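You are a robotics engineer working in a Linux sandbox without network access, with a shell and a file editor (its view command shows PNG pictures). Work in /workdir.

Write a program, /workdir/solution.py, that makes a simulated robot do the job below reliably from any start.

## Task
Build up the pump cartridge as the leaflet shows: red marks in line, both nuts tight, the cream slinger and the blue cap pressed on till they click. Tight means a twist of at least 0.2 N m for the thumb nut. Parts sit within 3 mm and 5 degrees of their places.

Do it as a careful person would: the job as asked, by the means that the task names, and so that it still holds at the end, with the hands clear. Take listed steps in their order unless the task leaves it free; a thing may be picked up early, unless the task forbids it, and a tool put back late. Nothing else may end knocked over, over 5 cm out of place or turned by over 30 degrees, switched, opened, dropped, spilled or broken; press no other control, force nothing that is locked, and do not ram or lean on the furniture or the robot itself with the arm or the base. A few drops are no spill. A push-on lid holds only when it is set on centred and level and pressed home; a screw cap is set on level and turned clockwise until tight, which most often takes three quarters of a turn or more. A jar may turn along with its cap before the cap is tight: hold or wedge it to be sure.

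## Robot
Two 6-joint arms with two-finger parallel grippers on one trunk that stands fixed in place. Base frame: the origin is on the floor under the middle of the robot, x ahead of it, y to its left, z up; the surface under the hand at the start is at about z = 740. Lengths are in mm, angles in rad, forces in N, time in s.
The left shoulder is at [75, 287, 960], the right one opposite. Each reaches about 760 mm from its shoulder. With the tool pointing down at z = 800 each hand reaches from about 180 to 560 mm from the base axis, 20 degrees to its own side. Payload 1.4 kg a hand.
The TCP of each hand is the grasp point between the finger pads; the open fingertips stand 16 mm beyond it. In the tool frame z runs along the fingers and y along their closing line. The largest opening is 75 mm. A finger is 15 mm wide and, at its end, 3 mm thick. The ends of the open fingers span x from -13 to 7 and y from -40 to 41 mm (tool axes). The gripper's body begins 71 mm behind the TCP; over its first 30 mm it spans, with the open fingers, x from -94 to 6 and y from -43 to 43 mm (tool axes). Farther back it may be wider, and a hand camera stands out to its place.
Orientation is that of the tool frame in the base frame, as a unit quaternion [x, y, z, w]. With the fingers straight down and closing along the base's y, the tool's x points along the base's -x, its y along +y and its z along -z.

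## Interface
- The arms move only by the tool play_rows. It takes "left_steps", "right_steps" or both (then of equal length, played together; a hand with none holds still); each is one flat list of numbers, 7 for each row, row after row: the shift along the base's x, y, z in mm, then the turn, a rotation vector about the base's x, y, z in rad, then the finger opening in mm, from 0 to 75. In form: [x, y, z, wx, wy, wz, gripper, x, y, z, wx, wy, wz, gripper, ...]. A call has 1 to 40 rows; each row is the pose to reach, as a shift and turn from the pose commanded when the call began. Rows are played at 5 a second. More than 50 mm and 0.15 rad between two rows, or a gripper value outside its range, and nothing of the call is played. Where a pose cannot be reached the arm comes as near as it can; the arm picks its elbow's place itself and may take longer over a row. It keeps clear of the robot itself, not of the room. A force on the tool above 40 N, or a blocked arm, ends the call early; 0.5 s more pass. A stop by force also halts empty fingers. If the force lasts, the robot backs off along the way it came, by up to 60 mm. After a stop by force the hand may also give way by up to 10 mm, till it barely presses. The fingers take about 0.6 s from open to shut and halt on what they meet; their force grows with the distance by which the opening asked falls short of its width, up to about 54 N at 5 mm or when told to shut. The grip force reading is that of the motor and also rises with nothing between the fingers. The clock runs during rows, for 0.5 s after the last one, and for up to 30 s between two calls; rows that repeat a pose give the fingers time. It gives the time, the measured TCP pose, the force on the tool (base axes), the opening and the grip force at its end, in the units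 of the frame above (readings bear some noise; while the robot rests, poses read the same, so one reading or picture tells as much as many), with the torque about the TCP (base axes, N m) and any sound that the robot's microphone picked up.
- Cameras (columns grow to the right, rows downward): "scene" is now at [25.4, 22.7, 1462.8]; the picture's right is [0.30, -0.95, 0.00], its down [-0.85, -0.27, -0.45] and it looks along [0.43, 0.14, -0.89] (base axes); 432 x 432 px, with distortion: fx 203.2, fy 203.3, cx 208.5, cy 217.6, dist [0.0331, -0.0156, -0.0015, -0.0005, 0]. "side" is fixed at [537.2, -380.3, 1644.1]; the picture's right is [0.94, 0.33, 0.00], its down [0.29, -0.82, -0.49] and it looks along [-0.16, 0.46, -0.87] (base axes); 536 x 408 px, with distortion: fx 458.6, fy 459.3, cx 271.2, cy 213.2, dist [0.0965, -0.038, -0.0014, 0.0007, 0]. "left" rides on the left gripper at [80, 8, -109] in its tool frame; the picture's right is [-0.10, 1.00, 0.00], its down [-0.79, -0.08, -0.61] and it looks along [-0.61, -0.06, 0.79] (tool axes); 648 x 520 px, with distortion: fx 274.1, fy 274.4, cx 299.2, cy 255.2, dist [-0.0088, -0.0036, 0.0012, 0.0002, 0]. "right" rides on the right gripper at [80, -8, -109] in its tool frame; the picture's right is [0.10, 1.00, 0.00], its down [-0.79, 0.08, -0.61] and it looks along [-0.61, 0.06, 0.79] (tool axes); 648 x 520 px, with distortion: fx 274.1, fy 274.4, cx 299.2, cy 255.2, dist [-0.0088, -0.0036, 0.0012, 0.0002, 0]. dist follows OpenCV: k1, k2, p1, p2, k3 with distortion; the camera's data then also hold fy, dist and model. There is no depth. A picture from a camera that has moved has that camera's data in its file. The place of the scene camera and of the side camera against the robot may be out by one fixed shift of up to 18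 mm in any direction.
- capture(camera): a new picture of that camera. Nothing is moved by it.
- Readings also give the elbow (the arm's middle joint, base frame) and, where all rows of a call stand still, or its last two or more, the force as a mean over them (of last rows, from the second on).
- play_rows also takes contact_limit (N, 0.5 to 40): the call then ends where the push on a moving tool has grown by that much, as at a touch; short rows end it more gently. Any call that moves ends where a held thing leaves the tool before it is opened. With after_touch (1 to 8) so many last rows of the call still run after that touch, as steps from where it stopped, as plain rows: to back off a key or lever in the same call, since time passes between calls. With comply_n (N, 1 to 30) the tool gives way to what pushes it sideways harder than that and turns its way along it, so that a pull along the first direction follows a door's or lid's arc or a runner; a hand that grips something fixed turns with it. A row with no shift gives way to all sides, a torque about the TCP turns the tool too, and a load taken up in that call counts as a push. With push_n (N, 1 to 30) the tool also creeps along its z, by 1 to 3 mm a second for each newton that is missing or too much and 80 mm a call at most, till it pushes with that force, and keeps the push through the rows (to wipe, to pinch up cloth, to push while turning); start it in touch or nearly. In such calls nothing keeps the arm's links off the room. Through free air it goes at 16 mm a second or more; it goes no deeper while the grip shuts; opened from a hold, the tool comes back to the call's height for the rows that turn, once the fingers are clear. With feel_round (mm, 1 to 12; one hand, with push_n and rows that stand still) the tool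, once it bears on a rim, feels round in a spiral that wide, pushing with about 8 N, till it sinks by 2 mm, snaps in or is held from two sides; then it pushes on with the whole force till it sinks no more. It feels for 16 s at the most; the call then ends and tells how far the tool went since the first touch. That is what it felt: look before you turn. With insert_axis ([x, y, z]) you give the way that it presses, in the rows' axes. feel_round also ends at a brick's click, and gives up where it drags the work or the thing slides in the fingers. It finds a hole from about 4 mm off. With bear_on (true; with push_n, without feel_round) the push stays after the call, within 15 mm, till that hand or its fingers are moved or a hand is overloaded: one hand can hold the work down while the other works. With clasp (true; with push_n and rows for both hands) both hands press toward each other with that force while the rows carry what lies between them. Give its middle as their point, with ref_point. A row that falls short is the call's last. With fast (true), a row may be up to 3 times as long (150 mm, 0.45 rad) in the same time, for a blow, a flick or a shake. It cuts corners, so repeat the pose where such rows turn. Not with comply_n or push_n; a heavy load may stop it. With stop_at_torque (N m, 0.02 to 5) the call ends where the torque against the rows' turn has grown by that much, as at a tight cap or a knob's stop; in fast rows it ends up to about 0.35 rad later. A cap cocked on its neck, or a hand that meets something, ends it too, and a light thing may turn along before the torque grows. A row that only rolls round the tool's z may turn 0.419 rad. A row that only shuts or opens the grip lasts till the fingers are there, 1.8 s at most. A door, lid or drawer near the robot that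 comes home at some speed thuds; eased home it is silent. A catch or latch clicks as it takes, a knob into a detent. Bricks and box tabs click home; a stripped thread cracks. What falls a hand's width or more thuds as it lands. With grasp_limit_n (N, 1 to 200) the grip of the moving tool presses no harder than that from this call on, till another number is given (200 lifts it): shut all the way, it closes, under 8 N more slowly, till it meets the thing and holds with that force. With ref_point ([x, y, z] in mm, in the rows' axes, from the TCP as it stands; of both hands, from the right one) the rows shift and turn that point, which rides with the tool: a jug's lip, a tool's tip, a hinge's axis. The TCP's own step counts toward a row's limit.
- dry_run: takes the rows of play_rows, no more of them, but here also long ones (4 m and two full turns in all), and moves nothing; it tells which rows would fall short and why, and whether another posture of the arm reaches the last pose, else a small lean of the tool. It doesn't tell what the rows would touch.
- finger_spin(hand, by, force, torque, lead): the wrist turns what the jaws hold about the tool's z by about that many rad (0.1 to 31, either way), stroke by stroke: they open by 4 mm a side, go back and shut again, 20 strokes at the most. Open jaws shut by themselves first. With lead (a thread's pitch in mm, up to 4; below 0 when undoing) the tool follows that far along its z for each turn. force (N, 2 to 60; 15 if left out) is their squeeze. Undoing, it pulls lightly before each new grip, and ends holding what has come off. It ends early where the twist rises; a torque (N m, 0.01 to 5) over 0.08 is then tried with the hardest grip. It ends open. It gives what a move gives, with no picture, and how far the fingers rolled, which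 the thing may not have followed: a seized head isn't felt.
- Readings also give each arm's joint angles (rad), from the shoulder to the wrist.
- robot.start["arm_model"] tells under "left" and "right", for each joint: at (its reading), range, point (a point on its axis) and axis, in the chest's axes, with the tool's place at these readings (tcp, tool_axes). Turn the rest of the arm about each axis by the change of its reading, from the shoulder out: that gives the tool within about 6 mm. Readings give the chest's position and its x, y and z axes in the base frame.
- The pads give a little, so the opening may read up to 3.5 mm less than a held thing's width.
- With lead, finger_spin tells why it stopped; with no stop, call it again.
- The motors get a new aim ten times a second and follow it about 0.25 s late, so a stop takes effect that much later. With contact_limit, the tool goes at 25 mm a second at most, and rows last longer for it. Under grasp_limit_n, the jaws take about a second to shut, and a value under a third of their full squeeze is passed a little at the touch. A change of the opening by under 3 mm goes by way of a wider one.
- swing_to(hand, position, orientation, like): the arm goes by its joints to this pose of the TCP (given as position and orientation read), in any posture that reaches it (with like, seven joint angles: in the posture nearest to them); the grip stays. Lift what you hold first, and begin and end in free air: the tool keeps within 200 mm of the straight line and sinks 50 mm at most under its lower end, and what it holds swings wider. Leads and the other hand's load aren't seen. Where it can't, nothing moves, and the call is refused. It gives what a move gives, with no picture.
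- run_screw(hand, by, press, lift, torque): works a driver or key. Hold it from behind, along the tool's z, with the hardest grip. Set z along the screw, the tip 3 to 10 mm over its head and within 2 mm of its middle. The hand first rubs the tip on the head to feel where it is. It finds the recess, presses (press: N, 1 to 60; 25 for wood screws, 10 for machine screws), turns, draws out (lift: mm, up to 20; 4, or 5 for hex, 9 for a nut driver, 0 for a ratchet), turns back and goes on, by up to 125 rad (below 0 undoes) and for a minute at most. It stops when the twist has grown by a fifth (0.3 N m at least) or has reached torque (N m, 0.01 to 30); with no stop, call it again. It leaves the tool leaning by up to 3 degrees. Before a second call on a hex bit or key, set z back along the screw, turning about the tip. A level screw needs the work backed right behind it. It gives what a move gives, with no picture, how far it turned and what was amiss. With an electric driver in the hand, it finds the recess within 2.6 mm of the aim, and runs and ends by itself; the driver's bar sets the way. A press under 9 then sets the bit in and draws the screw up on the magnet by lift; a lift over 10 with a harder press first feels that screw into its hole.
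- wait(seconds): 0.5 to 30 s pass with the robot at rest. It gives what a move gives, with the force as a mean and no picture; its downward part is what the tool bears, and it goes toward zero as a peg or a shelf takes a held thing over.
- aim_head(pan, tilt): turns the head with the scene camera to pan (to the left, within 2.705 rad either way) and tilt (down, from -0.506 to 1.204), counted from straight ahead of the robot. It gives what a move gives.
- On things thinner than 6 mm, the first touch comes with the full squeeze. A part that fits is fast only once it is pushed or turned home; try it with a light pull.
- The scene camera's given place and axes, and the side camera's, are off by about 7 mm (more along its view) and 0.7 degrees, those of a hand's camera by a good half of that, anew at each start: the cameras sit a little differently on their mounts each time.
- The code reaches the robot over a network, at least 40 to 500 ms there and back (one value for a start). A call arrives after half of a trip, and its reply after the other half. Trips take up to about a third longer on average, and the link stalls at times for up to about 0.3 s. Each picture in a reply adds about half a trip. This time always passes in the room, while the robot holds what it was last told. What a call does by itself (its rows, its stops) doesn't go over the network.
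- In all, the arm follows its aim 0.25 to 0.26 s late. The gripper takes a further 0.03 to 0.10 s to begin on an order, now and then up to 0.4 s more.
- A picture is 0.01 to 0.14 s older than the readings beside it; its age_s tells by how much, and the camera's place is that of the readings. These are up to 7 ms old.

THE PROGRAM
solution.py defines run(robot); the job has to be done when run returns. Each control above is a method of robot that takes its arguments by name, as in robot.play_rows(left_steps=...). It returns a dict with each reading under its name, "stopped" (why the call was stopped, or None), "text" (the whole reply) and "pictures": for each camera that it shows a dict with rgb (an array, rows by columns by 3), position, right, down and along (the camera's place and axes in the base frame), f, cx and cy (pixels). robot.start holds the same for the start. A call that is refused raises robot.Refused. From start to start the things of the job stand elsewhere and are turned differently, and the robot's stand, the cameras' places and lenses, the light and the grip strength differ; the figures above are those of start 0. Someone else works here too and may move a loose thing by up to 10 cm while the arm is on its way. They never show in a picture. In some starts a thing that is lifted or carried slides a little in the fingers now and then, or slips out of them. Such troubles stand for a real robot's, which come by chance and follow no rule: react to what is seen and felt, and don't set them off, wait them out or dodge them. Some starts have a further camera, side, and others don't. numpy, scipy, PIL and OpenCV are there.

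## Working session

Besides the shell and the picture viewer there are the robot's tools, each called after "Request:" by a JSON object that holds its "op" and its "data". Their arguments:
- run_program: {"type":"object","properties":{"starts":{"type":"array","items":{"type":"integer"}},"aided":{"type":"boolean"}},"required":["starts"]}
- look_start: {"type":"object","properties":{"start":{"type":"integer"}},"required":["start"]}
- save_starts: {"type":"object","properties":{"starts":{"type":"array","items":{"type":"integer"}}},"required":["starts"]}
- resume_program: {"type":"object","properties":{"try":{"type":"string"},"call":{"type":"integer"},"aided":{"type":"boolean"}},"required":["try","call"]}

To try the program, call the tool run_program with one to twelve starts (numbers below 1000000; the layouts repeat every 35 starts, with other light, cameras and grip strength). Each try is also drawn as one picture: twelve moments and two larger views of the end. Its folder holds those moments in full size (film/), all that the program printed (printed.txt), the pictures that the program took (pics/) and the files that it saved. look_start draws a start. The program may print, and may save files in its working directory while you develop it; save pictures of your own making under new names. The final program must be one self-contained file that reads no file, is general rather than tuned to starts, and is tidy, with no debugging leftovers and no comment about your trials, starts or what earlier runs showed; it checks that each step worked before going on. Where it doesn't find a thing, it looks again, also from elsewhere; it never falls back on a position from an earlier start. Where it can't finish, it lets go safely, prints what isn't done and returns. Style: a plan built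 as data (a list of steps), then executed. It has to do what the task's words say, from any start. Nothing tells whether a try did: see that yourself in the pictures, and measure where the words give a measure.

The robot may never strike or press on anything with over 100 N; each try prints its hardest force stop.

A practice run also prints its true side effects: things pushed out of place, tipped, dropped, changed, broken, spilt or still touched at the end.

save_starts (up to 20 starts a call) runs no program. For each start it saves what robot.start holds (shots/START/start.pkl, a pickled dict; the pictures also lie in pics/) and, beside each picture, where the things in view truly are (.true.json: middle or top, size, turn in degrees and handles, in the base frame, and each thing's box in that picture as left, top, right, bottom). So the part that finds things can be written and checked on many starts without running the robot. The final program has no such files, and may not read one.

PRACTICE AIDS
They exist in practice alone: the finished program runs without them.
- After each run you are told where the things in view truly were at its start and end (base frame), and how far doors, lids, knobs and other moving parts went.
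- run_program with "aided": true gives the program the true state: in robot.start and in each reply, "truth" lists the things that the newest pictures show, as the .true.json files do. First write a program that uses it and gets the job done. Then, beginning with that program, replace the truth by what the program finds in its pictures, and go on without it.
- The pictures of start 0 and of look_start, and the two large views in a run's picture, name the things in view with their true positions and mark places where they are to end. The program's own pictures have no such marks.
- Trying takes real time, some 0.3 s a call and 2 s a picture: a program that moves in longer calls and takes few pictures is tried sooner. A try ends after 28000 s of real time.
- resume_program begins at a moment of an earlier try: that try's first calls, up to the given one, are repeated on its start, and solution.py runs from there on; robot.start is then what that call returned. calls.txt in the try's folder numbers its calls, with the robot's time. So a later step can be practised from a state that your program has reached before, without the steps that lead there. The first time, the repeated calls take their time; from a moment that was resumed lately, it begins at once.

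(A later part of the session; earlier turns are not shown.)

Request:
{"op": "run_program", "data": {"starts": [246,248,249,252,254,259,264,256,251,286,321], "aided": true}}

```text
start 246: the program ran to its end; ended at 942 s after 348 calls; force stops 4, the hardest at 40 N; side effects: none; picture: runs/039_start246/film.png
truly, at the start (base frame, mm): cartridge stand middle [566.0, 100.0, 794.0], turned -79.0 degrees; thick stator ring middle [415.0, 207.0, 751.0], turned -163.0 degrees; middle plate middle [506.0, 481.0, 760.0], turned 80.0 degrees; thin stator ring middle [557.0, 375.0, 763.0], turned 14.0 degrees; end cover middle [617.0, 547.0, 758.0], turned -122.0 degrees; tall rotor middle [545.0, 248.0, 766.0], turned 37.0 degrees; short rotor middle [663.0, 397.0, 762.0], turned -85.0 degrees; long vane middle [381.0, -90.0, 760.0], turned -90.0 degrees; short vane middle [598.0, -9.0, 748.0], turned 108.0 degrees; dowel pin middle [446.0, -90.0, 759.0], turned -90.0 degrees; clamp washer middle [446.0, -200.0, 764.0], turned -90.0 degrees; long vane middle [381.0, -145.0, 760.0], turned -90.0 degrees; short vane middle [449.0, 93.0, 748.0], turned 159.0 degrees; dowel pin middle [446.0, -145.0, 759.0], turned -90.0 degrees; clamp washer middle [446.0, -255.0, 764.0], turned -90.0 degrees; bearing bush middle [311.0, -194.0, 748.0], turned -18.0 degrees
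truly, at the end (base frame, mm): cartridge stand middle [491.0, 103.0, 794.0], turned -61.0 degrees; thick stator ring middle [491.0, 102.0, 785.0], turned -61.0 degrees; middle plate middle [492.0, 103.0, 801.0], turned -61.0 degrees; thin stator ring middle [491.0, 103.0, 814.0], turned -61.0 degrees; end cover middle [491.0, 103.0, 828.0], turned -61.0 degrees; tall rotor middle [491.0, 103.0, 789.0], turned -60.0 degrees; short rotor middle [490.0, 103.0, 828.0], turned -60.0 degrees; long vane middle [381.0, -90.0, 760.0], turned -90.0 degrees; short vane middle [598.0, -9.0, 748.0], turned 108.0 degrees; dowel pin middle [446.0, -90.0, 759.0], turned -90.0 degrees; clamp washer middle [446.0, -200.0, 764.0], turned -90.0 degrees; long vane middle [381.0, -145.0, 760.0], turned -90.0 degrees; short vane middle [397.0, 345.0, 763.0], turned 120.0 degrees; dowel pin middle [446.0, -145.0, 759.0], turned -90.0 degrees; clamp washer middle [446.0, -255.0, 764.0], turned -90.0 degrees; bearing bush middle [311.0, -194.0, 748.0], turned -18.0 degrees
lf.name} arm fell short")
core.Stopped: stopped in row 2 (left hand): the force on the tool passed its limit at 40 N (the readings are from after the stop); the commanded pose is now the measured one

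start 248: the program ran to its end; ended at 1284 s after 454 calls; force stops 4, the hardest at 40 N; side effects: none; picture: runs/039_start248/film.png
truly, at the start (base frame, mm): cartridge stand middle [561.0, 158.0, 794.0], turned -72.0 degrees; thick stator ring middle [328.0, 357.0, 763.0], turned -173.0 degrees; middle plate middle [637.0, 591.0, 754.0], turned 111.0 degrees; thin stator ring middle [410.0, 207.0, 748.0], turned 134.0 degrees; end cover middle [342.0, 523.0, 761.0], turned -178.0 degrees; tall rotor middle [686.0, 453.0, 766.0], turned -153.0 degrees; short rotor middle [371.0, 606.0, 777.0], turned -179.0 degrees; long vane middle [381.0, -40.0, 760.0], turned -90.0 degrees; short vane middle [685.0, -11.0, 748.0], turned 99.0 degrees; dowel pin middle [446.0, -40.0, 759.0], turned -90.0 degrees; clamp washer middle [446.0, -150.0, 764.0], turned -90.0 degrees; long vane middle [381.0, -95.0, 760.0], turned -90.0 degrees; short vane middle [338.0, 74.0, 748.0], turned 178.0 degrees; dowel pin middle [446.0, -95.0, 759.0], turned -90.0 degrees; clamp washer middle [446.0, -205.0, 764.0], turned -90.0 degrees; bearing bush middle [347.0, 113.0, 748.0], turned -149.0 degrees
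truly, at the end (base frame, mm): cartridge stand middle [473.0, 168.0, 794.0], turned -38.0 degrees; thick stator ring middle [474.0, 168.0, 785.0], turned -40.0 degrees; middle plate middle [474.0, 168.0, 801.0], turned -39.0 degrees; thin stator ring middle [475.0, 168.0, 814.0], turned -38.0 degrees; end cover middle [475.0, 168.0, 828.0], turned -38.0 degrees; tall rotor middle [473.0, 169.0, 789.0], turned 141.0 degrees; short rotor middle [473.0, 169.0, 828.0], turned -39.0 degrees; long vane middle [381.0, -40.0, 760.0], turned -90.0 degrees; short vane middle [685.0, -11.0, 748.0], turned 99.0 degrees; dowel pin middle [446.0, -40.0, 759.0], turned -90.0 degrees; clamp washer middle [446.0, -150.0, 764.0], turned -90.0 degrees; long vane middle [381.0, -95.0, 760.0], turned -90.0 degrees; short vane middle [338.0, 74.0, 748.0], turned 178.0 degrees; dowel pin middle [446.0, -95.0, 759.0], turned -90.0 degrees; clamp washer middle [446.0, -205.0, 764.0], turned -90.0 degrees; bearing bush middle [347.0, 113.0, 748.0], turned -149.0 degrees
lf.name} arm fell short")
core.Stopped: stopped in row 2 (left hand): the force on the tool passed its limit at 40 N (the readings are from after the stop); the commanded pose is now the measured one

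start 249: the program ran to its end; ended at 1142 s after 433 calls; force stops 2, the hardest at 41 N; side effects: none; picture: runs/039_start249/film.png
truly, at the start (base frame, mm): cartridge stand middle [603.0, 111.0, 794.0], turned 69.0 degrees; thick stator ring middle [416.0, 378.0, 766.0], turned 92.0 degrees; middle plate middle [726.0, 581.0, 755.0], turned -179.0 degrees; thin stator ring middle [564.0, 603.0, 762.0], turned 93.0 degrees; end cover middle [426.0, 508.0, 761.0], turned -1.0 degrees; tall rotor middle [686.0, 378.0, 764.0], turned -146.0 degrees; short rotor middle [555.0, 478.0, 777.0], turned 108.0 degrees; long vane middle [431.0, -40.0, 760.0], turned -90.0 degrees; short vane middle [478.0, 195.0, 748.0], turned -126.0 degrees; dowel pin middle [496.0, -40.0, 759.0], turned -90.0 degrees; clamp washer middle [496.0, -150.0, 764.0], turned -90.0 degrees; long vane middle [431.0, -95.0, 760.0], turned -90.0 degrees; short vane middle [444.0, -339.0, 748.0], turned 79.0 degrees; dowel pin middle [496.0, -95.0, 759.0], turned -90.0 degrees; clamp washer middle [496.0, -205.0, 764.0], turned -90.0 degrees; bearing bush middle [675.0, 245.0, 748.0], turned -106.0 degrees
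truly, at the end (base frame, mm): cartridge stand middle [459.0, 56.0, 794.0], turned -1.0 degrees; thick stator ring middle [460.0, 56.0, 785.0], turned 1.0 degrees; middle plate middle [460.0, 56.0, 801.0], turned -180.0 degrees; thin stator ring middle [458.0, 56.0, 814.0], turned -1.0 degrees; end cover middle [458.0, 56.0, 828.0], turned -1.0 degrees; tall rotor middle [458.0, 56.0, 789.0], turned -1.0 degrees; short rotor middle [458.0, 56.0, 828.0], turned -1.0 degrees; long vane middle [429.0, -46.0, 760.0], turned -89.0 degrees; dowel pin middle [494.0, -45.0, 759.0], turned -89.0 degrees; clamp washer middle [495.0, -155.0, 764.0], turned -89.0 degrees; long vane middle [430.0, -101.0, 760.0], turned -89.0 degrees; dowel pin middle [494.0, -100.0, 759.0], turned -89.0 degrees; clamp washer middle [496.0, -210.0, 764.0], turned -89.0 degrees; bearing bush middle [675.0, 245.0, 748.0], turned -106.0 degrees; exhaust valve middle [637.0, -275.0, 750.0], turned -34.0 degrees; thumb nut middle [536.0, -109.0, 764.0], turned 126.0 degrees
f.name} arm fell short")
core.Stopped: stopped in row 3 (right hand): the force on the tool passed its limit at 40 N (the readings are from after the stop); the commanded pose is now the measured one

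start 252: the program ran to its end; ended at 430 s after 146 calls; force stops 0; side effects: vp base is still touched; picture: runs/039_start252/film.png
truly, at the start (base frame, mm): cartridge stand middle [631.0, 74.0, 794.0], turned 80.0 degrees; thick stator ring middle [403.0, 140.0, 751.0], turned -24.0 degrees; middle plate middle [691.0, 437.0, 754.0], turned 9.0 degrees; thin stator ring middle [356.0, 554.0, 757.0], turned 40.0 degrees; end cover middle [418.0, 298.0, 761.0], turned -82.0 degrees; tall rotor middle [635.0, 209.0, 766.0], turned -176.0 degrees; short rotor middle [595.0, 428.0, 777.0], turned 92.0 degrees; long vane middle [431.0, -90.0, 760.0], turned -90.0 degrees; short vane middle [453.0, -379.0, 748.0], turned -125.0 degrees; dowel pin middle [496.0, -90.0, 759.0], turned -90.0 degrees; clamp washer middle [496.0, -200.0, 764.0], turned -90.0 degrees; long vane middle [431.0, -145.0, 760.0], turned -90.0 degrees; short vane middle [504.0, -358.0, 748.0], turned 0.0 degrees; dowel pin middle [496.0, -145.0, 759.0], turned -90.0 degrees; clamp washer middle [496.0, -255.0, 764.0], turned -90.0 degrees; bearing bush middle [595.0, -356.0, 748.0], turned 175.0 degrees
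truly, at the end (base frame, mm): cartridge stand middle [523.0, 86.0, 794.0], turned 108.0 degrees; thick stator ring middle [438.0, 453.0, 766.0], turned -30.0 degrees; middle plate middle [691.0, 437.0, 754.0], turned 9.0 degrees; thin stator ring middle [356.0, 554.0, 757.0], turned 40.0 degrees; end cover middle [418.0, 298.0, 761.0], turned -82.0 degrees; tall rotor middle [635.0, 209.0, 766.0], turned -176.0 degrees; short rotor middle [586.0, 430.0, 777.0], turned 97.0 degrees; long vane middle [431.0, -90.0, 760.0], turned -90.0 degrees; short vane middle [453.0, -379.0, 748.0], turned -125.0 degrees; dowel pin middle [496.0, -90.0, 759.0], turned -90.0 degrees; clamp washer middle [496.0, -200.0, 764.0], turned -90.0 degrees; long vane middle [431.0, -145.0, 760.0], turned -90.0 degrees; short vane middle [504.0, -358.0, 748.0], turned 0.0 degrees; dowel pin middle [496.0, -145.0, 759.0], turned -90.0 degrees; clamp washer middle [496.0, -255.0, 764.0], turned -90.0 degrees; bearing bush middle [595.0, -356.0, 748.0], turned 175.0 degrees
, line 80, in play
    raise Stopped(reply["stopped"] or f"the {self.name} arm fell short")
core.Stopped: stopped in row 3 (left hand): the arm was blocked; the commanded pose is now the measured one

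start 254: the program ran to its end; ended at 949 s after 348 calls; force stops 3, the hardest at 40 N; side effects: none; picture: runs/039_start254/film.png
truly, at the start (base frame, mm): cartridge stand middle [524.0, 35.0, 794.0], turned 15.0 degrees; thick stator ring middle [275.0, 302.0, 766.0], turned 163.0 degrees; middle plate middle [326.0, 552.0, 755.0], turned 44.0 degrees; thin stator ring middle [296.0, 444.0, 763.0], turned -4.0 degrees; end cover middle [570.0, 491.0, 755.0], turned 92.0 degrees; tall rotor middle [671.0, 376.0, 766.0], turned 6.0 degrees; short rotor middle [468.0, 461.0, 777.0], turned -113.0 degrees; long vane middle [331.0, -90.0, 760.0], turned -90.0 degrees; short vane middle [428.0, 145.0, 748.0], turned -101.0 degrees; dowel pin middle [396.0, -90.0, 759.0], turned -90.0 degrees; clamp washer middle [396.0, -200.0, 764.0], turned -90.0 degrees; long vane middle [331.0, -145.0, 760.0], turned -90.0 degrees; short vane middle [237.0, 12.0, 748.0], turned 111.0 degrees; dowel pin middle [396.0, -145.0, 759.0], turned -90.0 degrees; clamp washer middle [396.0, -255.0, 764.0], turned -90.0 degrees; bearing bush middle [625.0, -174.0, 748.0], turned 106.0 degrees
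truly, at the end (base frame, mm): cartridge stand middle [475.0, 32.0, 794.0], turned 14.0 degrees; thick stator ring middle [476.0, 31.0, 785.0], turned 15.0 degrees; middle plate middle [476.0, 31.0, 801.0], turned 14.0 degrees; thin stator ring middle [475.0, 31.0, 814.0], turned 14.0 degrees; end cover middle [475.0, 31.0, 828.0], turned 14.0 degrees; tall rotor middle [474.0, 32.0, 789.0], turned 14.0 degrees; short rotor middle [474.0, 32.0, 828.0], turned -166.0 degrees; long vane middle [331.0, -90.0, 760.0], turned -90.0 degrees; short vane middle [428.0, 145.0, 748.0], turned -101.0 degrees; dowel pin middle [396.0, -90.0, 759.0], turned -90.0 degrees; clamp washer middle [396.0, -200.0, 764.0], turned -90.0 degrees; long vane middle [331.0, -145.0, 760.0], turned -90.0 degrees; short vane middle [237.0, 12.0, 748.0], turned 111.0 degrees; dowel pin middle [396.0, -145.0, 759.0], turned -90.0 degrees; clamp washer middle [396.0, -255.0, 764.0], turned -90.0 degrees; bearing bush middle [625.0, -174.0, 748.0], turned 106.0 degrees
lf.name} arm fell short")
core.Stopped: stopped in row 3 (left hand): the force on the tool passed its limit at 40 N (the readings are from after the stop); the commanded pose is now the measured one

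start 259: the program ran to its end; ended at 1028 s after 393 calls; force stops 2, the hardest at 40 N; side effects: none; picture: runs/039_start259/film.png
truly, at the start (base frame, mm): cartridge stand middle [616.0, 75.0, 794.0], turned 178.0 degrees; thick stator ring middle [405.0, 385.0, 766.0], turned 174.0 degrees; middle plate middle [541.0, 402.0, 760.0], turned 173.0 degrees; thin stator ring middle [627.0, 497.0, 763.0], turned 166.0 degrees; end cover middle [390.0, 212.0, 746.0], turned 93.0 degrees; tall rotor middle [533.0, 206.0, 766.0], turned 6.0 degrees; short rotor middle [519.0, 312.0, 777.0], turned 148.0 degrees; long vane middle [431.0, -90.0, 760.0], turned -90.0 degrees; short vane middle [349.0, -174.0, 748.0], turned 90.0 degrees; dowel pin middle [496.0, -90.0, 759.0], turned -90.0 degrees; clamp washer middle [496.0, -200.0, 764.0], turned -90.0 degrees; long vane middle [431.0, -145.0, 760.0], turned -90.0 degrees; short vane middle [716.0, -90.0, 748.0], turned -54.0 degrees; dowel pin middle [496.0, -145.0, 759.0], turned -90.0 degrees; clamp washer middle [496.0, -255.0, 764.0], turned -90.0 degrees; bearing bush middle [483.0, 112.0, 748.0], turned 8.0 degrees
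truly, at the end (base frame, mm): cartridge stand middle [600.0, 70.0, 794.0], turned 177.0 degrees; thick stator ring middle [601.0, 70.0, 785.0], turned 178.0 degrees; middle plate middle [601.0, 70.0, 801.0], turned 178.0 degrees; thin stator ring middle [599.0, 70.0, 814.0], turned 178.0 degrees; end cover middle [599.0, 69.0, 828.0], turned 177.0 degrees; tall rotor middle [599.0, 69.0, 789.0], turned 177.0 degrees; short rotor middle [599.0, 69.0, 828.0], turned 177.0 degrees; long vane middle [431.0, -90.0, 760.0], turned -90.0 degrees; dowel pin middle [496.0, -90.0, 759.0], turned -90.0 degrees; clamp washer middle [496.0, -200.0, 764.0], turned -90.0 degrees; long vane middle [431.0, -145.0, 760.0], turned -90.0 degrees; short vane middle [716.0, -90.0, 748.0], turned -54.0 degrees; clamp washer middle [496.0, -255.0, 764.0], turned -90.0 degrees; bearing bush middle [354.0, 599.0, 748.0], turned 175.0 degrees; exhaust valve middle [428.0, -21.0, 750.0], turned 163.0 degrees; thumb nut middle [379.0, -148.0, 751.0], turned -159.0 degrees
 line 80, in play
    raise Stopped(reply["stopped"] or f"the {self.name} arm fell short")
core.Stopped: stopped in row 3 (right hand): the arm was blocked; the commanded pose is now the measured one

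start 264: the program ran to its end; ended at 1019 s after 347 calls; force stops 4, the hardest at 41 N; side effects: none; picture: runs/039_start264/film.png
truly, at the start (base frame, mm): cartridge stand middle [566.0, 116.0, 794.0], turned 52.0 degrees; thick stator ring middle [394.0, 255.0, 761.0], turned 142.0 degrees; middle plate middle [524.0, 515.0, 760.0], turned 172.0 degrees; thin stator ring middle [526.0, 378.0, 763.0], turned -88.0 degrees; end cover middle [396.0, 97.0, 746.0], turned -65.0 degrees; tall rotor middle [673.0, 542.0, 764.0], turned 11.0 degrees; short rotor middle [431.0, 352.0, 777.0], turned 71.0 degrees; long vane middle [381.0, -90.0, 760.0], turned -90.0 degrees; short vane middle [410.0, -326.0, 748.0], turned 151.0 degrees; dowel pin middle [446.0, -90.0, 759.0], turned -90.0 degrees; clamp washer middle [446.0, -200.0, 764.0], turned -90.0 degrees; long vane middle [381.0, -145.0, 760.0], turned -90.0 degrees; short vane middle [303.0, -126.0, 748.0], turned -29.0 degrees; dowel pin middle [446.0, -145.0, 759.0], turned -90.0 degrees; clamp washer middle [446.0, -255.0, 764.0], turned -90.0 degrees; bearing bush middle [313.0, -238.0, 748.0], turned -14.0 degrees
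truly, at the end (base frame, mm): cartridge stand middle [389.0, 66.0, 794.0], turned 49.0 degrees; thick stator ring middle [389.0, 66.0, 785.0], turned 49.0 degrees; middle plate middle [389.0, 66.0, 801.0], turned 49.0 degrees; thin stator ring middle [390.0, 66.0, 814.0], turned 49.0 degrees; end cover middle [389.0, 65.0, 828.0], turned 49.0 degrees; tall rotor middle [388.0, 66.0, 789.0], turned -131.0 degrees; short rotor middle [389.0, 66.0, 828.0], turned 49.0 degrees; clamp washer middle [446.0, -200.0, 764.0], turned -90.0 degrees; short vane middle [303.0, -126.0, 748.0], turned -29.0 degrees; clamp washer middle [446.0, -255.0, 764.0], turned -90.0 degrees; bearing bush middle [313.0, -238.0, 748.0], turned -14.0 degrees; exhaust valve middle [716.0, -319.0, 750.0], turned -164.0 degrees; thumb nut middle [506.0, -144.0, 764.0], turned 67.0 degrees; thumb nut middle [329.0, -163.0, 752.0], turned -90.0 degrees; gas ballast cap middle [669.0, -125.0, 752.0], turned -52.0 degrees; oil slinger middle [608.0, -9.0, 746.0], turned 73.0 degrees
f.name} arm fell short")
core.Stopped: stopped in row 3 (right hand): the force on the tool passed its limit at 40 N (the readings are from after the stop); the commanded pose is now the measured one

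start 256: the program ran to its end; ended at 766 s after 300 calls; force stops 4, the hardest at 43 N; side effects: none; picture: runs/039_start256/film.png
truly, at the start (base frame, mm): cartridge stand middle [558.0, 165.0, 794.0], turned 171.0 degrees; thick stator ring middle [370.0, 303.0, 751.0], turned 172.0 degrees; middle plate middle [394.0, 613.0, 760.0], turned -86.0 degrees; thin stator ring middle [347.0, 464.0, 763.0], turned -128.0 degrees; end cover middle [510.0, 535.0, 761.0], turned 94.0 degrees; tall rotor middle [566.0, 296.0, 766.0], turned 7.0 degrees; short rotor middle [612.0, 502.0, 777.0], turned 141.0 degrees; long vane middle [381.0, 10.0, 760.0], turned -90.0 degrees; short vane middle [434.0, 107.0, 748.0], turned 34.0 degrees; dowel pin middle [446.0, 10.0, 759.0], turned -90.0 degrees; clamp washer middle [446.0, -100.0, 764.0], turned -90.0 degrees; long vane middle [381.0, -45.0, 760.0], turned -90.0 degrees; short vane middle [608.0, 77.0, 748.0], turned -114.0 degrees; dowel pin middle [446.0, -45.0, 759.0], turned -90.0 degrees; clamp washer middle [446.0, -155.0, 764.0], turned -90.0 degrees; bearing bush middle [644.0, 61.0, 748.0], turned 85.0 degrees
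truly, at the end (base frame, mm): cartridge stand middle [467.0, 153.0, 794.0], turned 166.0 degrees; thick stator ring middle [467.0, 154.0, 785.0], turned 166.0 degrees; middle plate middle [467.0, 154.0, 801.0], turned 166.0 degrees; thin stator ring middle [467.0, 153.0, 814.0], turned 166.0 degrees; end cover middle [466.0, 154.0, 828.0], turned 166.0 degrees; tall rotor middle [467.0, 153.0, 789.0], turned -15.0 degrees; short rotor middle [467.0, 153.0, 828.0], turned 165.0 degrees; long vane middle [381.0, 10.0, 760.0], turned -90.0 degrees; short vane middle [405.0, 396.0, 763.0], turned 45.0 degrees; dowel pin middle [446.0, 10.0, 759.0], turned -90.0 degrees; clamp washer middle [446.0, -100.0, 764.0], turned -90.0 degrees; long vane middle [381.0, -45.0, 760.0], turned -90.0 degrees; short vane middle [608.0, 77.0, 748.0], turned -114.0 degrees; dowel pin middle [446.0, -45.0, 759.0], turned -90.0 degrees; clamp washer middle [446.0, -155.0, 764.0], turned -90.0 degrees; bearing bush middle [644.0, 61.0, 748.0], turned 85.0 degrees
lf.name} arm fell short")
core.Stopped: stopped in row 2 (left hand): the force on the tool passed its limit at 40 N (the readings are from after the stop); the commanded pose is now the measured one

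start 251: the program ran to its end; ended at 442 s after 135 calls; force stops 0; side effects: vp valve is still touched; picture: runs/039_start251/film.png
truly, at the start (base frame, mm): cartridge stand middle [496.0, 224.0, 794.0], turned -7.0 degrees; thick stator ring middle [392.0, 455.0, 766.0], turned -87.0 degrees; middle plate middle [399.0, 560.0, 760.0], turned 177.0 degrees; thin stator ring middle [338.0, 314.0, 748.0], turned -138.0 degrees; end cover middle [593.0, 399.0, 760.0], turned -145.0 degrees; tall rotor middle [472.0, 678.0, 764.0], turned 56.0 degrees; short rotor middle [582.0, 537.0, 777.0], turned -40.0 degrees; long vane middle [381.0, 10.0, 760.0], turned -90.0 degrees; short vane middle [542.0, 95.0, 748.0], turned -87.0 degrees; dowel pin middle [446.0, 10.0, 759.0], turned -90.0 degrees; clamp washer middle [446.0, -100.0, 764.0], turned -90.0 degrees; long vane middle [381.0, -45.0, 760.0], turned -90.0 degrees; short vane middle [538.0, -283.0, 748.0], turned -23.0 degrees; dowel pin middle [446.0, -45.0, 759.0], turned -90.0 degrees; clamp washer middle [446.0, -155.0, 764.0], turned -90.0 degrees; bearing bush middle [489.0, -312.0, 748.0], turned 129.0 degrees
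truly, at the end (base frame, mm): cartridge stand middle [496.0, 224.0, 794.0], turned -7.0 degrees; thick stator ring middle [392.0, 455.0, 766.0], turned -87.0 degrees; middle plate middle [399.0, 560.0, 760.0], turned 177.0 degrees; thin stator ring middle [338.0, 314.0, 748.0], turned -138.0 degrees; end cover middle [593.0, 399.0, 760.0], turned -145.0 degrees; tall rotor middle [472.0, 678.0, 764.0], turned 56.0 degrees; short rotor middle [582.0, 537.0, 777.0], turned -40.0 degrees; long vane middle [381.0, 10.0, 760.0], turned -90.0 degrees; short vane middle [542.0, 95.0, 748.0], turned -87.0 degrees; dowel pin middle [446.0, 10.0, 759.0], turned -90.0 degrees; clamp washer middle [446.0, -100.0, 764.0], turned -90.0 degrees; long vane middle [381.0, -45.0, 760.0], turned -90.0 degrees; short vane middle [538.0, -283.0, 748.0], turned -23.0 degrees; dowel pin middle [446.0, -45.0, 759.0], turned -90.0 degrees; clamp washer middle [446.0, -155.0, 764.0], turned -90.0 degrees; bearing bush middle [489.0, -312.0, 748.0], turned 129.0 degrees

start 286: the program ran to its end; ended at 385 s after 130 calls; force stops 0; side effects: vp valve is still touched; picture: runs/039_start286/film.png
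truly, at the start (base frame, mm): cartridge stand middle [496.0, 224.0, 794.0], turned -7.0 degrees; thick stator ring middle [392.0, 455.0, 766.0], turned -87.0 degrees; middle plate middle [399.0, 560.0, 760.0], turned 177.0 degrees; thin stator ring middle [338.0, 314.0, 748.0], turned -138.0 degrees; end cover middle [593.0, 399.0, 760.0], turned -145.0 degrees; tall rotor middle [472.0, 678.0, 764.0], turned 56.0 degrees; short rotor middle [582.0, 537.0, 777.0], turned -40.0 degrees; long vane middle [381.0, 10.0, 760.0], turned -90.0 degrees; short vane middle [542.0, 95.0, 748.0], turned -87.0 degrees; clamp washer middle [446.0, -100.0, 764.0], turned -90.0 degrees; long vane middle [381.0, -45.0, 760.0], turned -90.0 degrees; short vane middle [538.0, -283.0, 748.0], turned -23.0 degrees; dowel pin middle [446.0, -45.0, 759.0], turned -90.0 degrees; clamp washer middle [446.0, -155.0, 764.0], turned -90.0 degrees; bearing bush middle [489.0, -312.0, 748.0], turned 129.0 degrees; exhaust valve middle [756.0, -132.0, 750.0], turned 163.0 degrees
truly, at the end (base frame, mm): cartridge stand middle [496.0, 224.0, 794.0], turned -7.0 degrees; thick stator ring middle [392.0, 455.0, 766.0], turned -87.0 degrees; middle plate middle [399.0, 560.0, 760.0], turned 177.0 degrees; thin stator ring middle [338.0, 314.0, 748.0], turned -138.0 degrees; end cover middle [593.0, 399.0, 760.0], turned -145.0 degrees; tall rotor middle [472.0, 678.0, 764.0], turned 56.0 degrees; short rotor middle [582.0, 537.0, 777.0], turned -40.0 degrees; long vane middle [381.0, 10.0, 760.0], turned -90.0 degrees; short vane middle [542.0, 95.0, 748.0], turned -87.0 degrees; dowel pin middle [446.0, 10.0, 759.0], turned -90.0 degrees; clamp washer middle [446.0, -100.0, 764.0], turned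 -90.0 degrees; long vane middle [381.0, -45.0, 760.0], turned -90.0 degrees; short vane middle [538.0, -283.0, 748.0], turned -23.0 degrees; dowel pin middle [446.0, -45.0, 759.0], turned -90.0 degrees; clamp washer middle [446.0, -155.0, 764.0], turned -90.0 degrees; bearing bush middle [489.0, -312.0, 748.0], turned 129.0 degrees

start 321: the program ran to its end; ended at 380 s after 134 calls; force stops 0; side effects: vp valve is still touched; picture: runs/039_start321/film.png
truly, at the start (base frame, mm): cartridge stand middle [496.0, 224.0, 794.0], turned -7.0 degrees; thick stator ring middle [392.0, 455.0, 766.0], turned -87.0 degrees; middle plate middle [399.0, 560.0, 760.0], turned 177.0 degrees; thin stator ring middle [338.0, 314.0, 748.0], turned -138.0 degrees; end cover middle [593.0, 399.0, 760.0], turned -145.0 degrees; tall rotor middle [472.0, 678.0, 764.0], turned 56.0 degrees; short rotor middle [582.0, 537.0, 777.0], turned -40.0 degrees; long vane middle [381.0, 10.0, 760.0], turned -90.0 degrees; short vane middle [542.0, 95.0, 748.0], turned -87.0 degrees; dowel pin middle [446.0, 10.0, 759.0], turned -90.0 degrees; clamp washer middle [446.0, -100.0, 764.0], turned -90.0 degrees; long vane middle [381.0, -45.0, 760.0], turned -90.0 degrees; short vane middle [538.0, -283.0, 748.0], turned -23.0 degrees; dowel pin middle [446.0, -45.0, 759.0], turned -90.0 degrees; clamp washer middle [446.0, -155.0, 764.0], turned -90.0 degrees; bearing bush middle [489.0, -312.0, 748.0], turned 129.0 degrees
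truly, at the end (base frame, mm): cartridge stand middle [496.0, 224.0, 794.0], turned -7.0 degrees; thick stator ring middle [392.0, 455.0, 766.0], turned -87.0 degrees; middle plate middle [399.0, 560.0, 760.0], turned 177.0 degrees; thin stator ring middle [338.0, 314.0, 748.0], turned -138.0 degrees; end cover middle [550.0, 357.0, 746.0], turned -158.0 degrees; tall rotor middle [472.0, 678.0, 764.0], turned 56.0 degrees; short rotor middle [582.0, 537.0, 777.0], turned -40.0 degrees; long vane middle [381.0, 10.0, 760.0], turned -90.0 degrees; short vane middle [542.0, 95.0, 748.0], turned -87.0 degrees; dowel pin middle [446.0, 10.0, 759.0], turned -90.0 degrees; clamp washer middle [446.0, -100.0, 764.0], turned -90.0 degrees; long vane middle [381.0, -45.0, 760.0], turned -90.0 degrees; short vane middle [538.0, -283.0, 748.0], turned -23.0 degrees; dowel pin middle [446.0, -45.0, 759.0], turned -90.0 degrees; clamp washer middle [446.0, -155.0, 764.0], turned -90.0 degrees; bearing bush middle [489.0, -312.0, 748.0], turned 129.0 degrees
```

```bash
cd /workdir; ls; ls src dev; wc -l src/*; ls runs | tail -20; diff -r src /tmp/src_38 | head -300
```

```text
dev
pics
runs
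shots
solution.py
src
start0
v
dev:
007_start0.fit
007_start0.obs
007_start26.fit
007_start26.obs
__pycache__
a.log
build.py
cal.pkl
cl.py
core.py
e1.py
e2.py
e3.py
e4.py
e5.py
ed.py
endv.py
harness.py
layouts.pkl
lf
lg
lib0.py
lib1.py
mk_layouts.py
mock.py
mock2.py
mock_base.txt
mont.py
pv.py
show.py
sm.py
stub.py
survey_sol.py
sv105.pkl
sv106.pkl
sv107.pkl
sv108.pkl
sv109.pkl
sv110.pkl
sv111.pkl
sv112.pkl
sv113.pkl
sv114.pkl
sv115.pkl
sv116.pkl
sv117.pkl
sv118.pkl
sv119.pkl
sv120.pkl
sv121.pkl
sv122.pkl
sv123.pkl
sv124.pkl
sv125.pkl
sv126.pkl
sv127.pkl
sv128.pkl
t1.py
t10.py
t11.py
t12.py
t13.py
t14.py
t15.py
t16.py
t17.py
t18.py
t19.py
t2.py
t20.py
t21.py
t22.py
t23.py
t24.py
t25.py
t26.py
t27.py
t28.py
t29.py
t3.py
t30.py
t31.py
t32.py
t33.py
t34.py
t35.py
t36.py
t37.py
t38.py
t39.py
t4.py
t40.py
t41.py
t42.py
t43.py
t44.py
t45.py
t46.py
t47.py
t48.py
t49.py
t5.py
t50.py
t51.py
t52.py
t53.py
t54.py
t55.py
t56.py
t57.py
t58.py
t59.py
t6.py
t60.py
t61.py
t62.py
t63.py
t64.py
t65.py
t66.py
t67.py
t68.py
t69.py
t7.py
t70.py
t8.py
t9.py
vis0.py
x1.py
x2.py
x3.py
x_dry.py
x_full.py

src:
0_head.txt
a_geometry.py
b_robot.py
c_parts.py
d_vision.py
e_world.py
f_find.py
g_clear.py
h_hands.py
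i_grips.py
j_survey.py
k_handle.py
m_job.py
z_run.py
     8 src/0_head.txt
   272 src/a_geometry.py
   116 src/b_robot.py
   144 src/c_parts.py
   182 src/d_vision.py
   272 src/e_world.py
   256 src/f_find.py
   198 src/g_clear.py
   200 src/h_hands.py
   270 src/i_grips.py
   250 src/j_survey.py
   317 src/k_handle.py
   518 src/m_job.py
    16 src/z_run.py
  3019 total
038_start353
038_start354
038_start355
038_start356
038_start357
038_start358
038_start359
038_start360
038_start361
039_start246
039_start248
039_start249
039_start251
039_start252
039_start254
039_start256
039_start259
039_start264
039_start286
039_start321
diff -r src/a_geometry.py /tmp/src_38/a_geometry.py
2c2
< from dataclasses import dataclass, field, replace
---
> from dataclasses import dataclass, field
diff -r src/c_parts.py /tmp/src_38/c_parts.py
90,91d89
< LOADED_STAND = Kind("loaded stand", NAVY, Shape(STAND.shape.solids[0], Solid(oblong(108, 61, 21), 13.7, 118)),
<                     pinches=[pinch(Y, 61, z, x, cost=abs(x) / 60 + z / 50) for x in (0, 24, -24) for z in (23, 45)])
diff -r src/e_world.py /tmp/src_38/e_world.py
216,219c216,217
<         """The room, and all things but those that a hand holds, those named and those that are fitted to them."""
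<         without = [thing for thing in (self.left.held, self.right.held, *without) if thing]
<         riders = [thing for thing in self.things if thing.parent in without]
<         return self.bodies(*without, *riders) + [(WALL, self.wall), BASE_PLATE]
---
>         """The room, and all things that no hand holds."""
>         return self.bodies(self.left.held, self.right.held, *without) + [(WALL, self.wall), BASE_PLATE]
diff -r src/i_grips.py /tmp/src_38/i_grips.py
86c86
< def picking(arm, thing, T, grips=None):
---
> def picking(arm, thing, T):
88c88
<     grips, bodies = grips_of(thing.kind) if grips is None else grips, arm.world.obstacles(thing)
---
>     grips, bodies = grips_of(thing.kind), arm.world.obstacles(thing)
diff -r src/k_handle.py /tmp/src_38/k_handle.py
5,8d4
< HARDEST_SLIDE = 32.0  # N
< TOPPLE = 9
< 
< 
196c192
<     cost += np.maximum(330 - stand.T[0, 3] - shifts[:, 0], 0) / 15 + 1.2 * (norm(shifts, axis=1) > 37)
---
>     cost += np.maximum(330 - stand.T[0, 3] - shifts[:, 0], 0) / 15
215,221c211,219
< def slide_stand(arm, grip, goal):
<     """Slide the stand to a pose, a little at a time and with as much force as that turns out to need."""
<     stand, force = arm.world.stand, 10.0
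< 
<     def distance_to(T):
<         return norm(apply(T - stand.T, stand.shape.solids[0].corners)[..., :2], axis=-1).mean(-1)
< 
---
> def slide_stand(world, shift):
>     """Slide the stand by its block or, a short way at a time as it may swing round, by a stud."""
>     stand = world.stand
>     options = [(picking(arm, stand, stand.T), arm) for arm in world.arms]
>     for grips, arm in options:
>         grips.cost += picking(arm, stand, shifted(stand.T, shift)).cost
>     grip, arm = cheapest(options)
>     if grip.width < 10:
>         shift = unit(shift) * min(norm(shift), 70)
224,225d221
<     path = between(stand.T, goal, np.linspace(0, 1, int(distance_to(goal) / 5) + 2))
<     way, reached = (goal - stand.T)[:3, 3] / (distance_to(goal) + 1), 0
227,232c223,224
<         for _ in range(len(path) // 2 + 10):
<             if reached < len(path) - 1:
<                 arm.push = np.r_[force * way, 0, 0, 0]
<                 arm.play([arm.inverse(path[:reached + 4][-1] @ inv(stand.local))] * 3)
<                 before, reached = reached, distance_to(path).argmin()
<                 force = np.clip(force + 3 - (reached - before), 0, HARDEST_SLIDE)
---
>         arm.push = np.r_[12 * unit(shift), 0, 0, 0]
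>         arm.line(shifted(arm.forward(arm.goal), shift), pace=7)
235,236c227,228
<         stand.reset(flat(*stand.T[:2, 3], TABLE, yaw_of(stand.T)), scatter((8, 8, 0.1), (0.02, 0.02, 4)))
<         arm.world.lose(stand)
---
>         stand.reset(flat(*stand.T[:2, 3], TABLE, yaw_of(stand.T)), scatter((4, 4, 0.1), (0.02, 0.02, 4)))
>         world.lose(stand)
240,272d231
< def draw_stand(world, shift):
<     """Slide the bare stand by its block or, a short way at a time as it may swing round, by a stud."""
<     stand = world.stand
<     options = [(picking(arm, stand, stand.T), arm) for arm in world.arms]
<     for grips, arm in options:
<         grips.cost += picking(arm, stand, shifted(stand.T, shift)).cost
<     grip, arm = cheapest(options)
<     slide_stand(arm, grip, shifted(stand.T, shift if grip.width > 10 else unit(shift) * min(norm(shift), 70)))
< 
< 
< def misplacement(T, home):
<     """How far a pose, or each of many, is from home, as a share of the 50 mm and 30 degrees allowed."""
<     away = inv(home) @ T
<     angle = np.arctan2(away[..., 1, 0], away[..., 0, 0])
<     return norm([norm(away[..., :2, 3], axis=-1) / 50, angle / (30 * DEG)], 4, axis=0)
< 
< 
< def ways_home(arm, home):
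<     """Slides that take the loaded stand nearer to its home: each a set of grips, the arm and the pose to slide to."""
<     stand, bodies = arm.world.stand, arm.world.obstacles(arm.world.stand)
<     start = picking(arm, stand, stand.T, grips_of(LOADED_STAND)).best(200)
<     jacobians = arm.chain.jacobian(arm.inverse(stand.T @ start.G))
<     for step in between(stand.T, home, RANDOM.uniform(0.1, 1, 60)) if len(start) else ():
<         goal = step @ flat(*RANDOM.normal(0, 12, 2), 0, RANDOM.normal(0, 0.2))
<         path, gain = between(stand.T, goal, np.linspace(0, 1, 7)), np.diff(misplacement([goal, stand.T], home))[0]
<         points = apply(path, stand.shape.cloud)
<         gaps = np.min([shape.distance(apply(inv(T), points), 25).min(1) for shape, T in bodies], 0)
<         if gain > 0.25 and gaps.min() > min(gaps[0], 12) - 1:
<             grips = picking(arm, stand, goal, picking(arm, stand, path[3], start))
<             grips.cost += 0.3 * norm(unit((goal - stand.T)[:3, 3]) @ jacobians[:, :3] / STIFFNESS, axis=1) - 4 * gain
<             yield grips, arm, goal
< 
< 
287c246
<     world, is_plate, topples = arm.world, part.kind in PLATES, part.kind in (CAP, VALVE) and tilt_of(part.T) < 0.3
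---
>     world, is_plate = arm.world, part.kind in PLATES
289c248
<     for aside in np.outer((0, *STUDS), part.T[:3, 0]) if is_plate else [(TOPPLE if topples else 4) * outward]:
---
>     for aside in np.outer((0, *STUDS), part.T[:3, 0]) if is_plate else [4 * outward]:
300c259
<             usual = 1 if topples or is_plate and tilt_of(end) < 0.08 and np.isfinite(ease) else 4.5
---
>             usual = 1 if is_plate and tilt_of(end) < 0.08 and np.isfinite(ease) else 4.5
308,309c267,268
<     reach_for(arm, part, replace(grip, G=inv(part.T) @ raised(part.T @ grip.G, 5)))
<     T, force = raised(arm.forward(arm.goal), -10), 2 + 10 * part.kind.mass
---
>     reach_for(arm, part, grip)
>     T, force = raised(arm.forward(arm.goal), -5), 2 + 10 * part.kind.mass
diff -r src/m_job.py /tmp/src_38/m_job.py
45c45
<         self.world, self.wishes, self.placed, self.home = World(robot), {}, {}, None
---
>         self.world, self.wishes, self.placed = World(robot), {}, {}
57,58d56
<         self.home = Frame(self.world, pose(), scatter(0, 0), self.world.stand)
<         self.home.attach(None)
76c74
<                 draw_stand(world, shift)
---
>                 slide_stand(world, shift)
79,88d76
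< 
<     def put_stand_back(self, _):
<         """Slide the stand back to where it stood, if it has been drawn far from there."""
<         for _ in range(5):
<             self.seek_lost()
<             if misplacement(self.world.stand.T, self.home.T) < 0.85:
<                 return
<             grip, arm, goal = cheapest(way for arm in self.world.arms for way in ways_home(arm, self.home.T))
<             slide_stand(arm, grip, goal)
<         raise Trouble("the stand does not come to its place")
```

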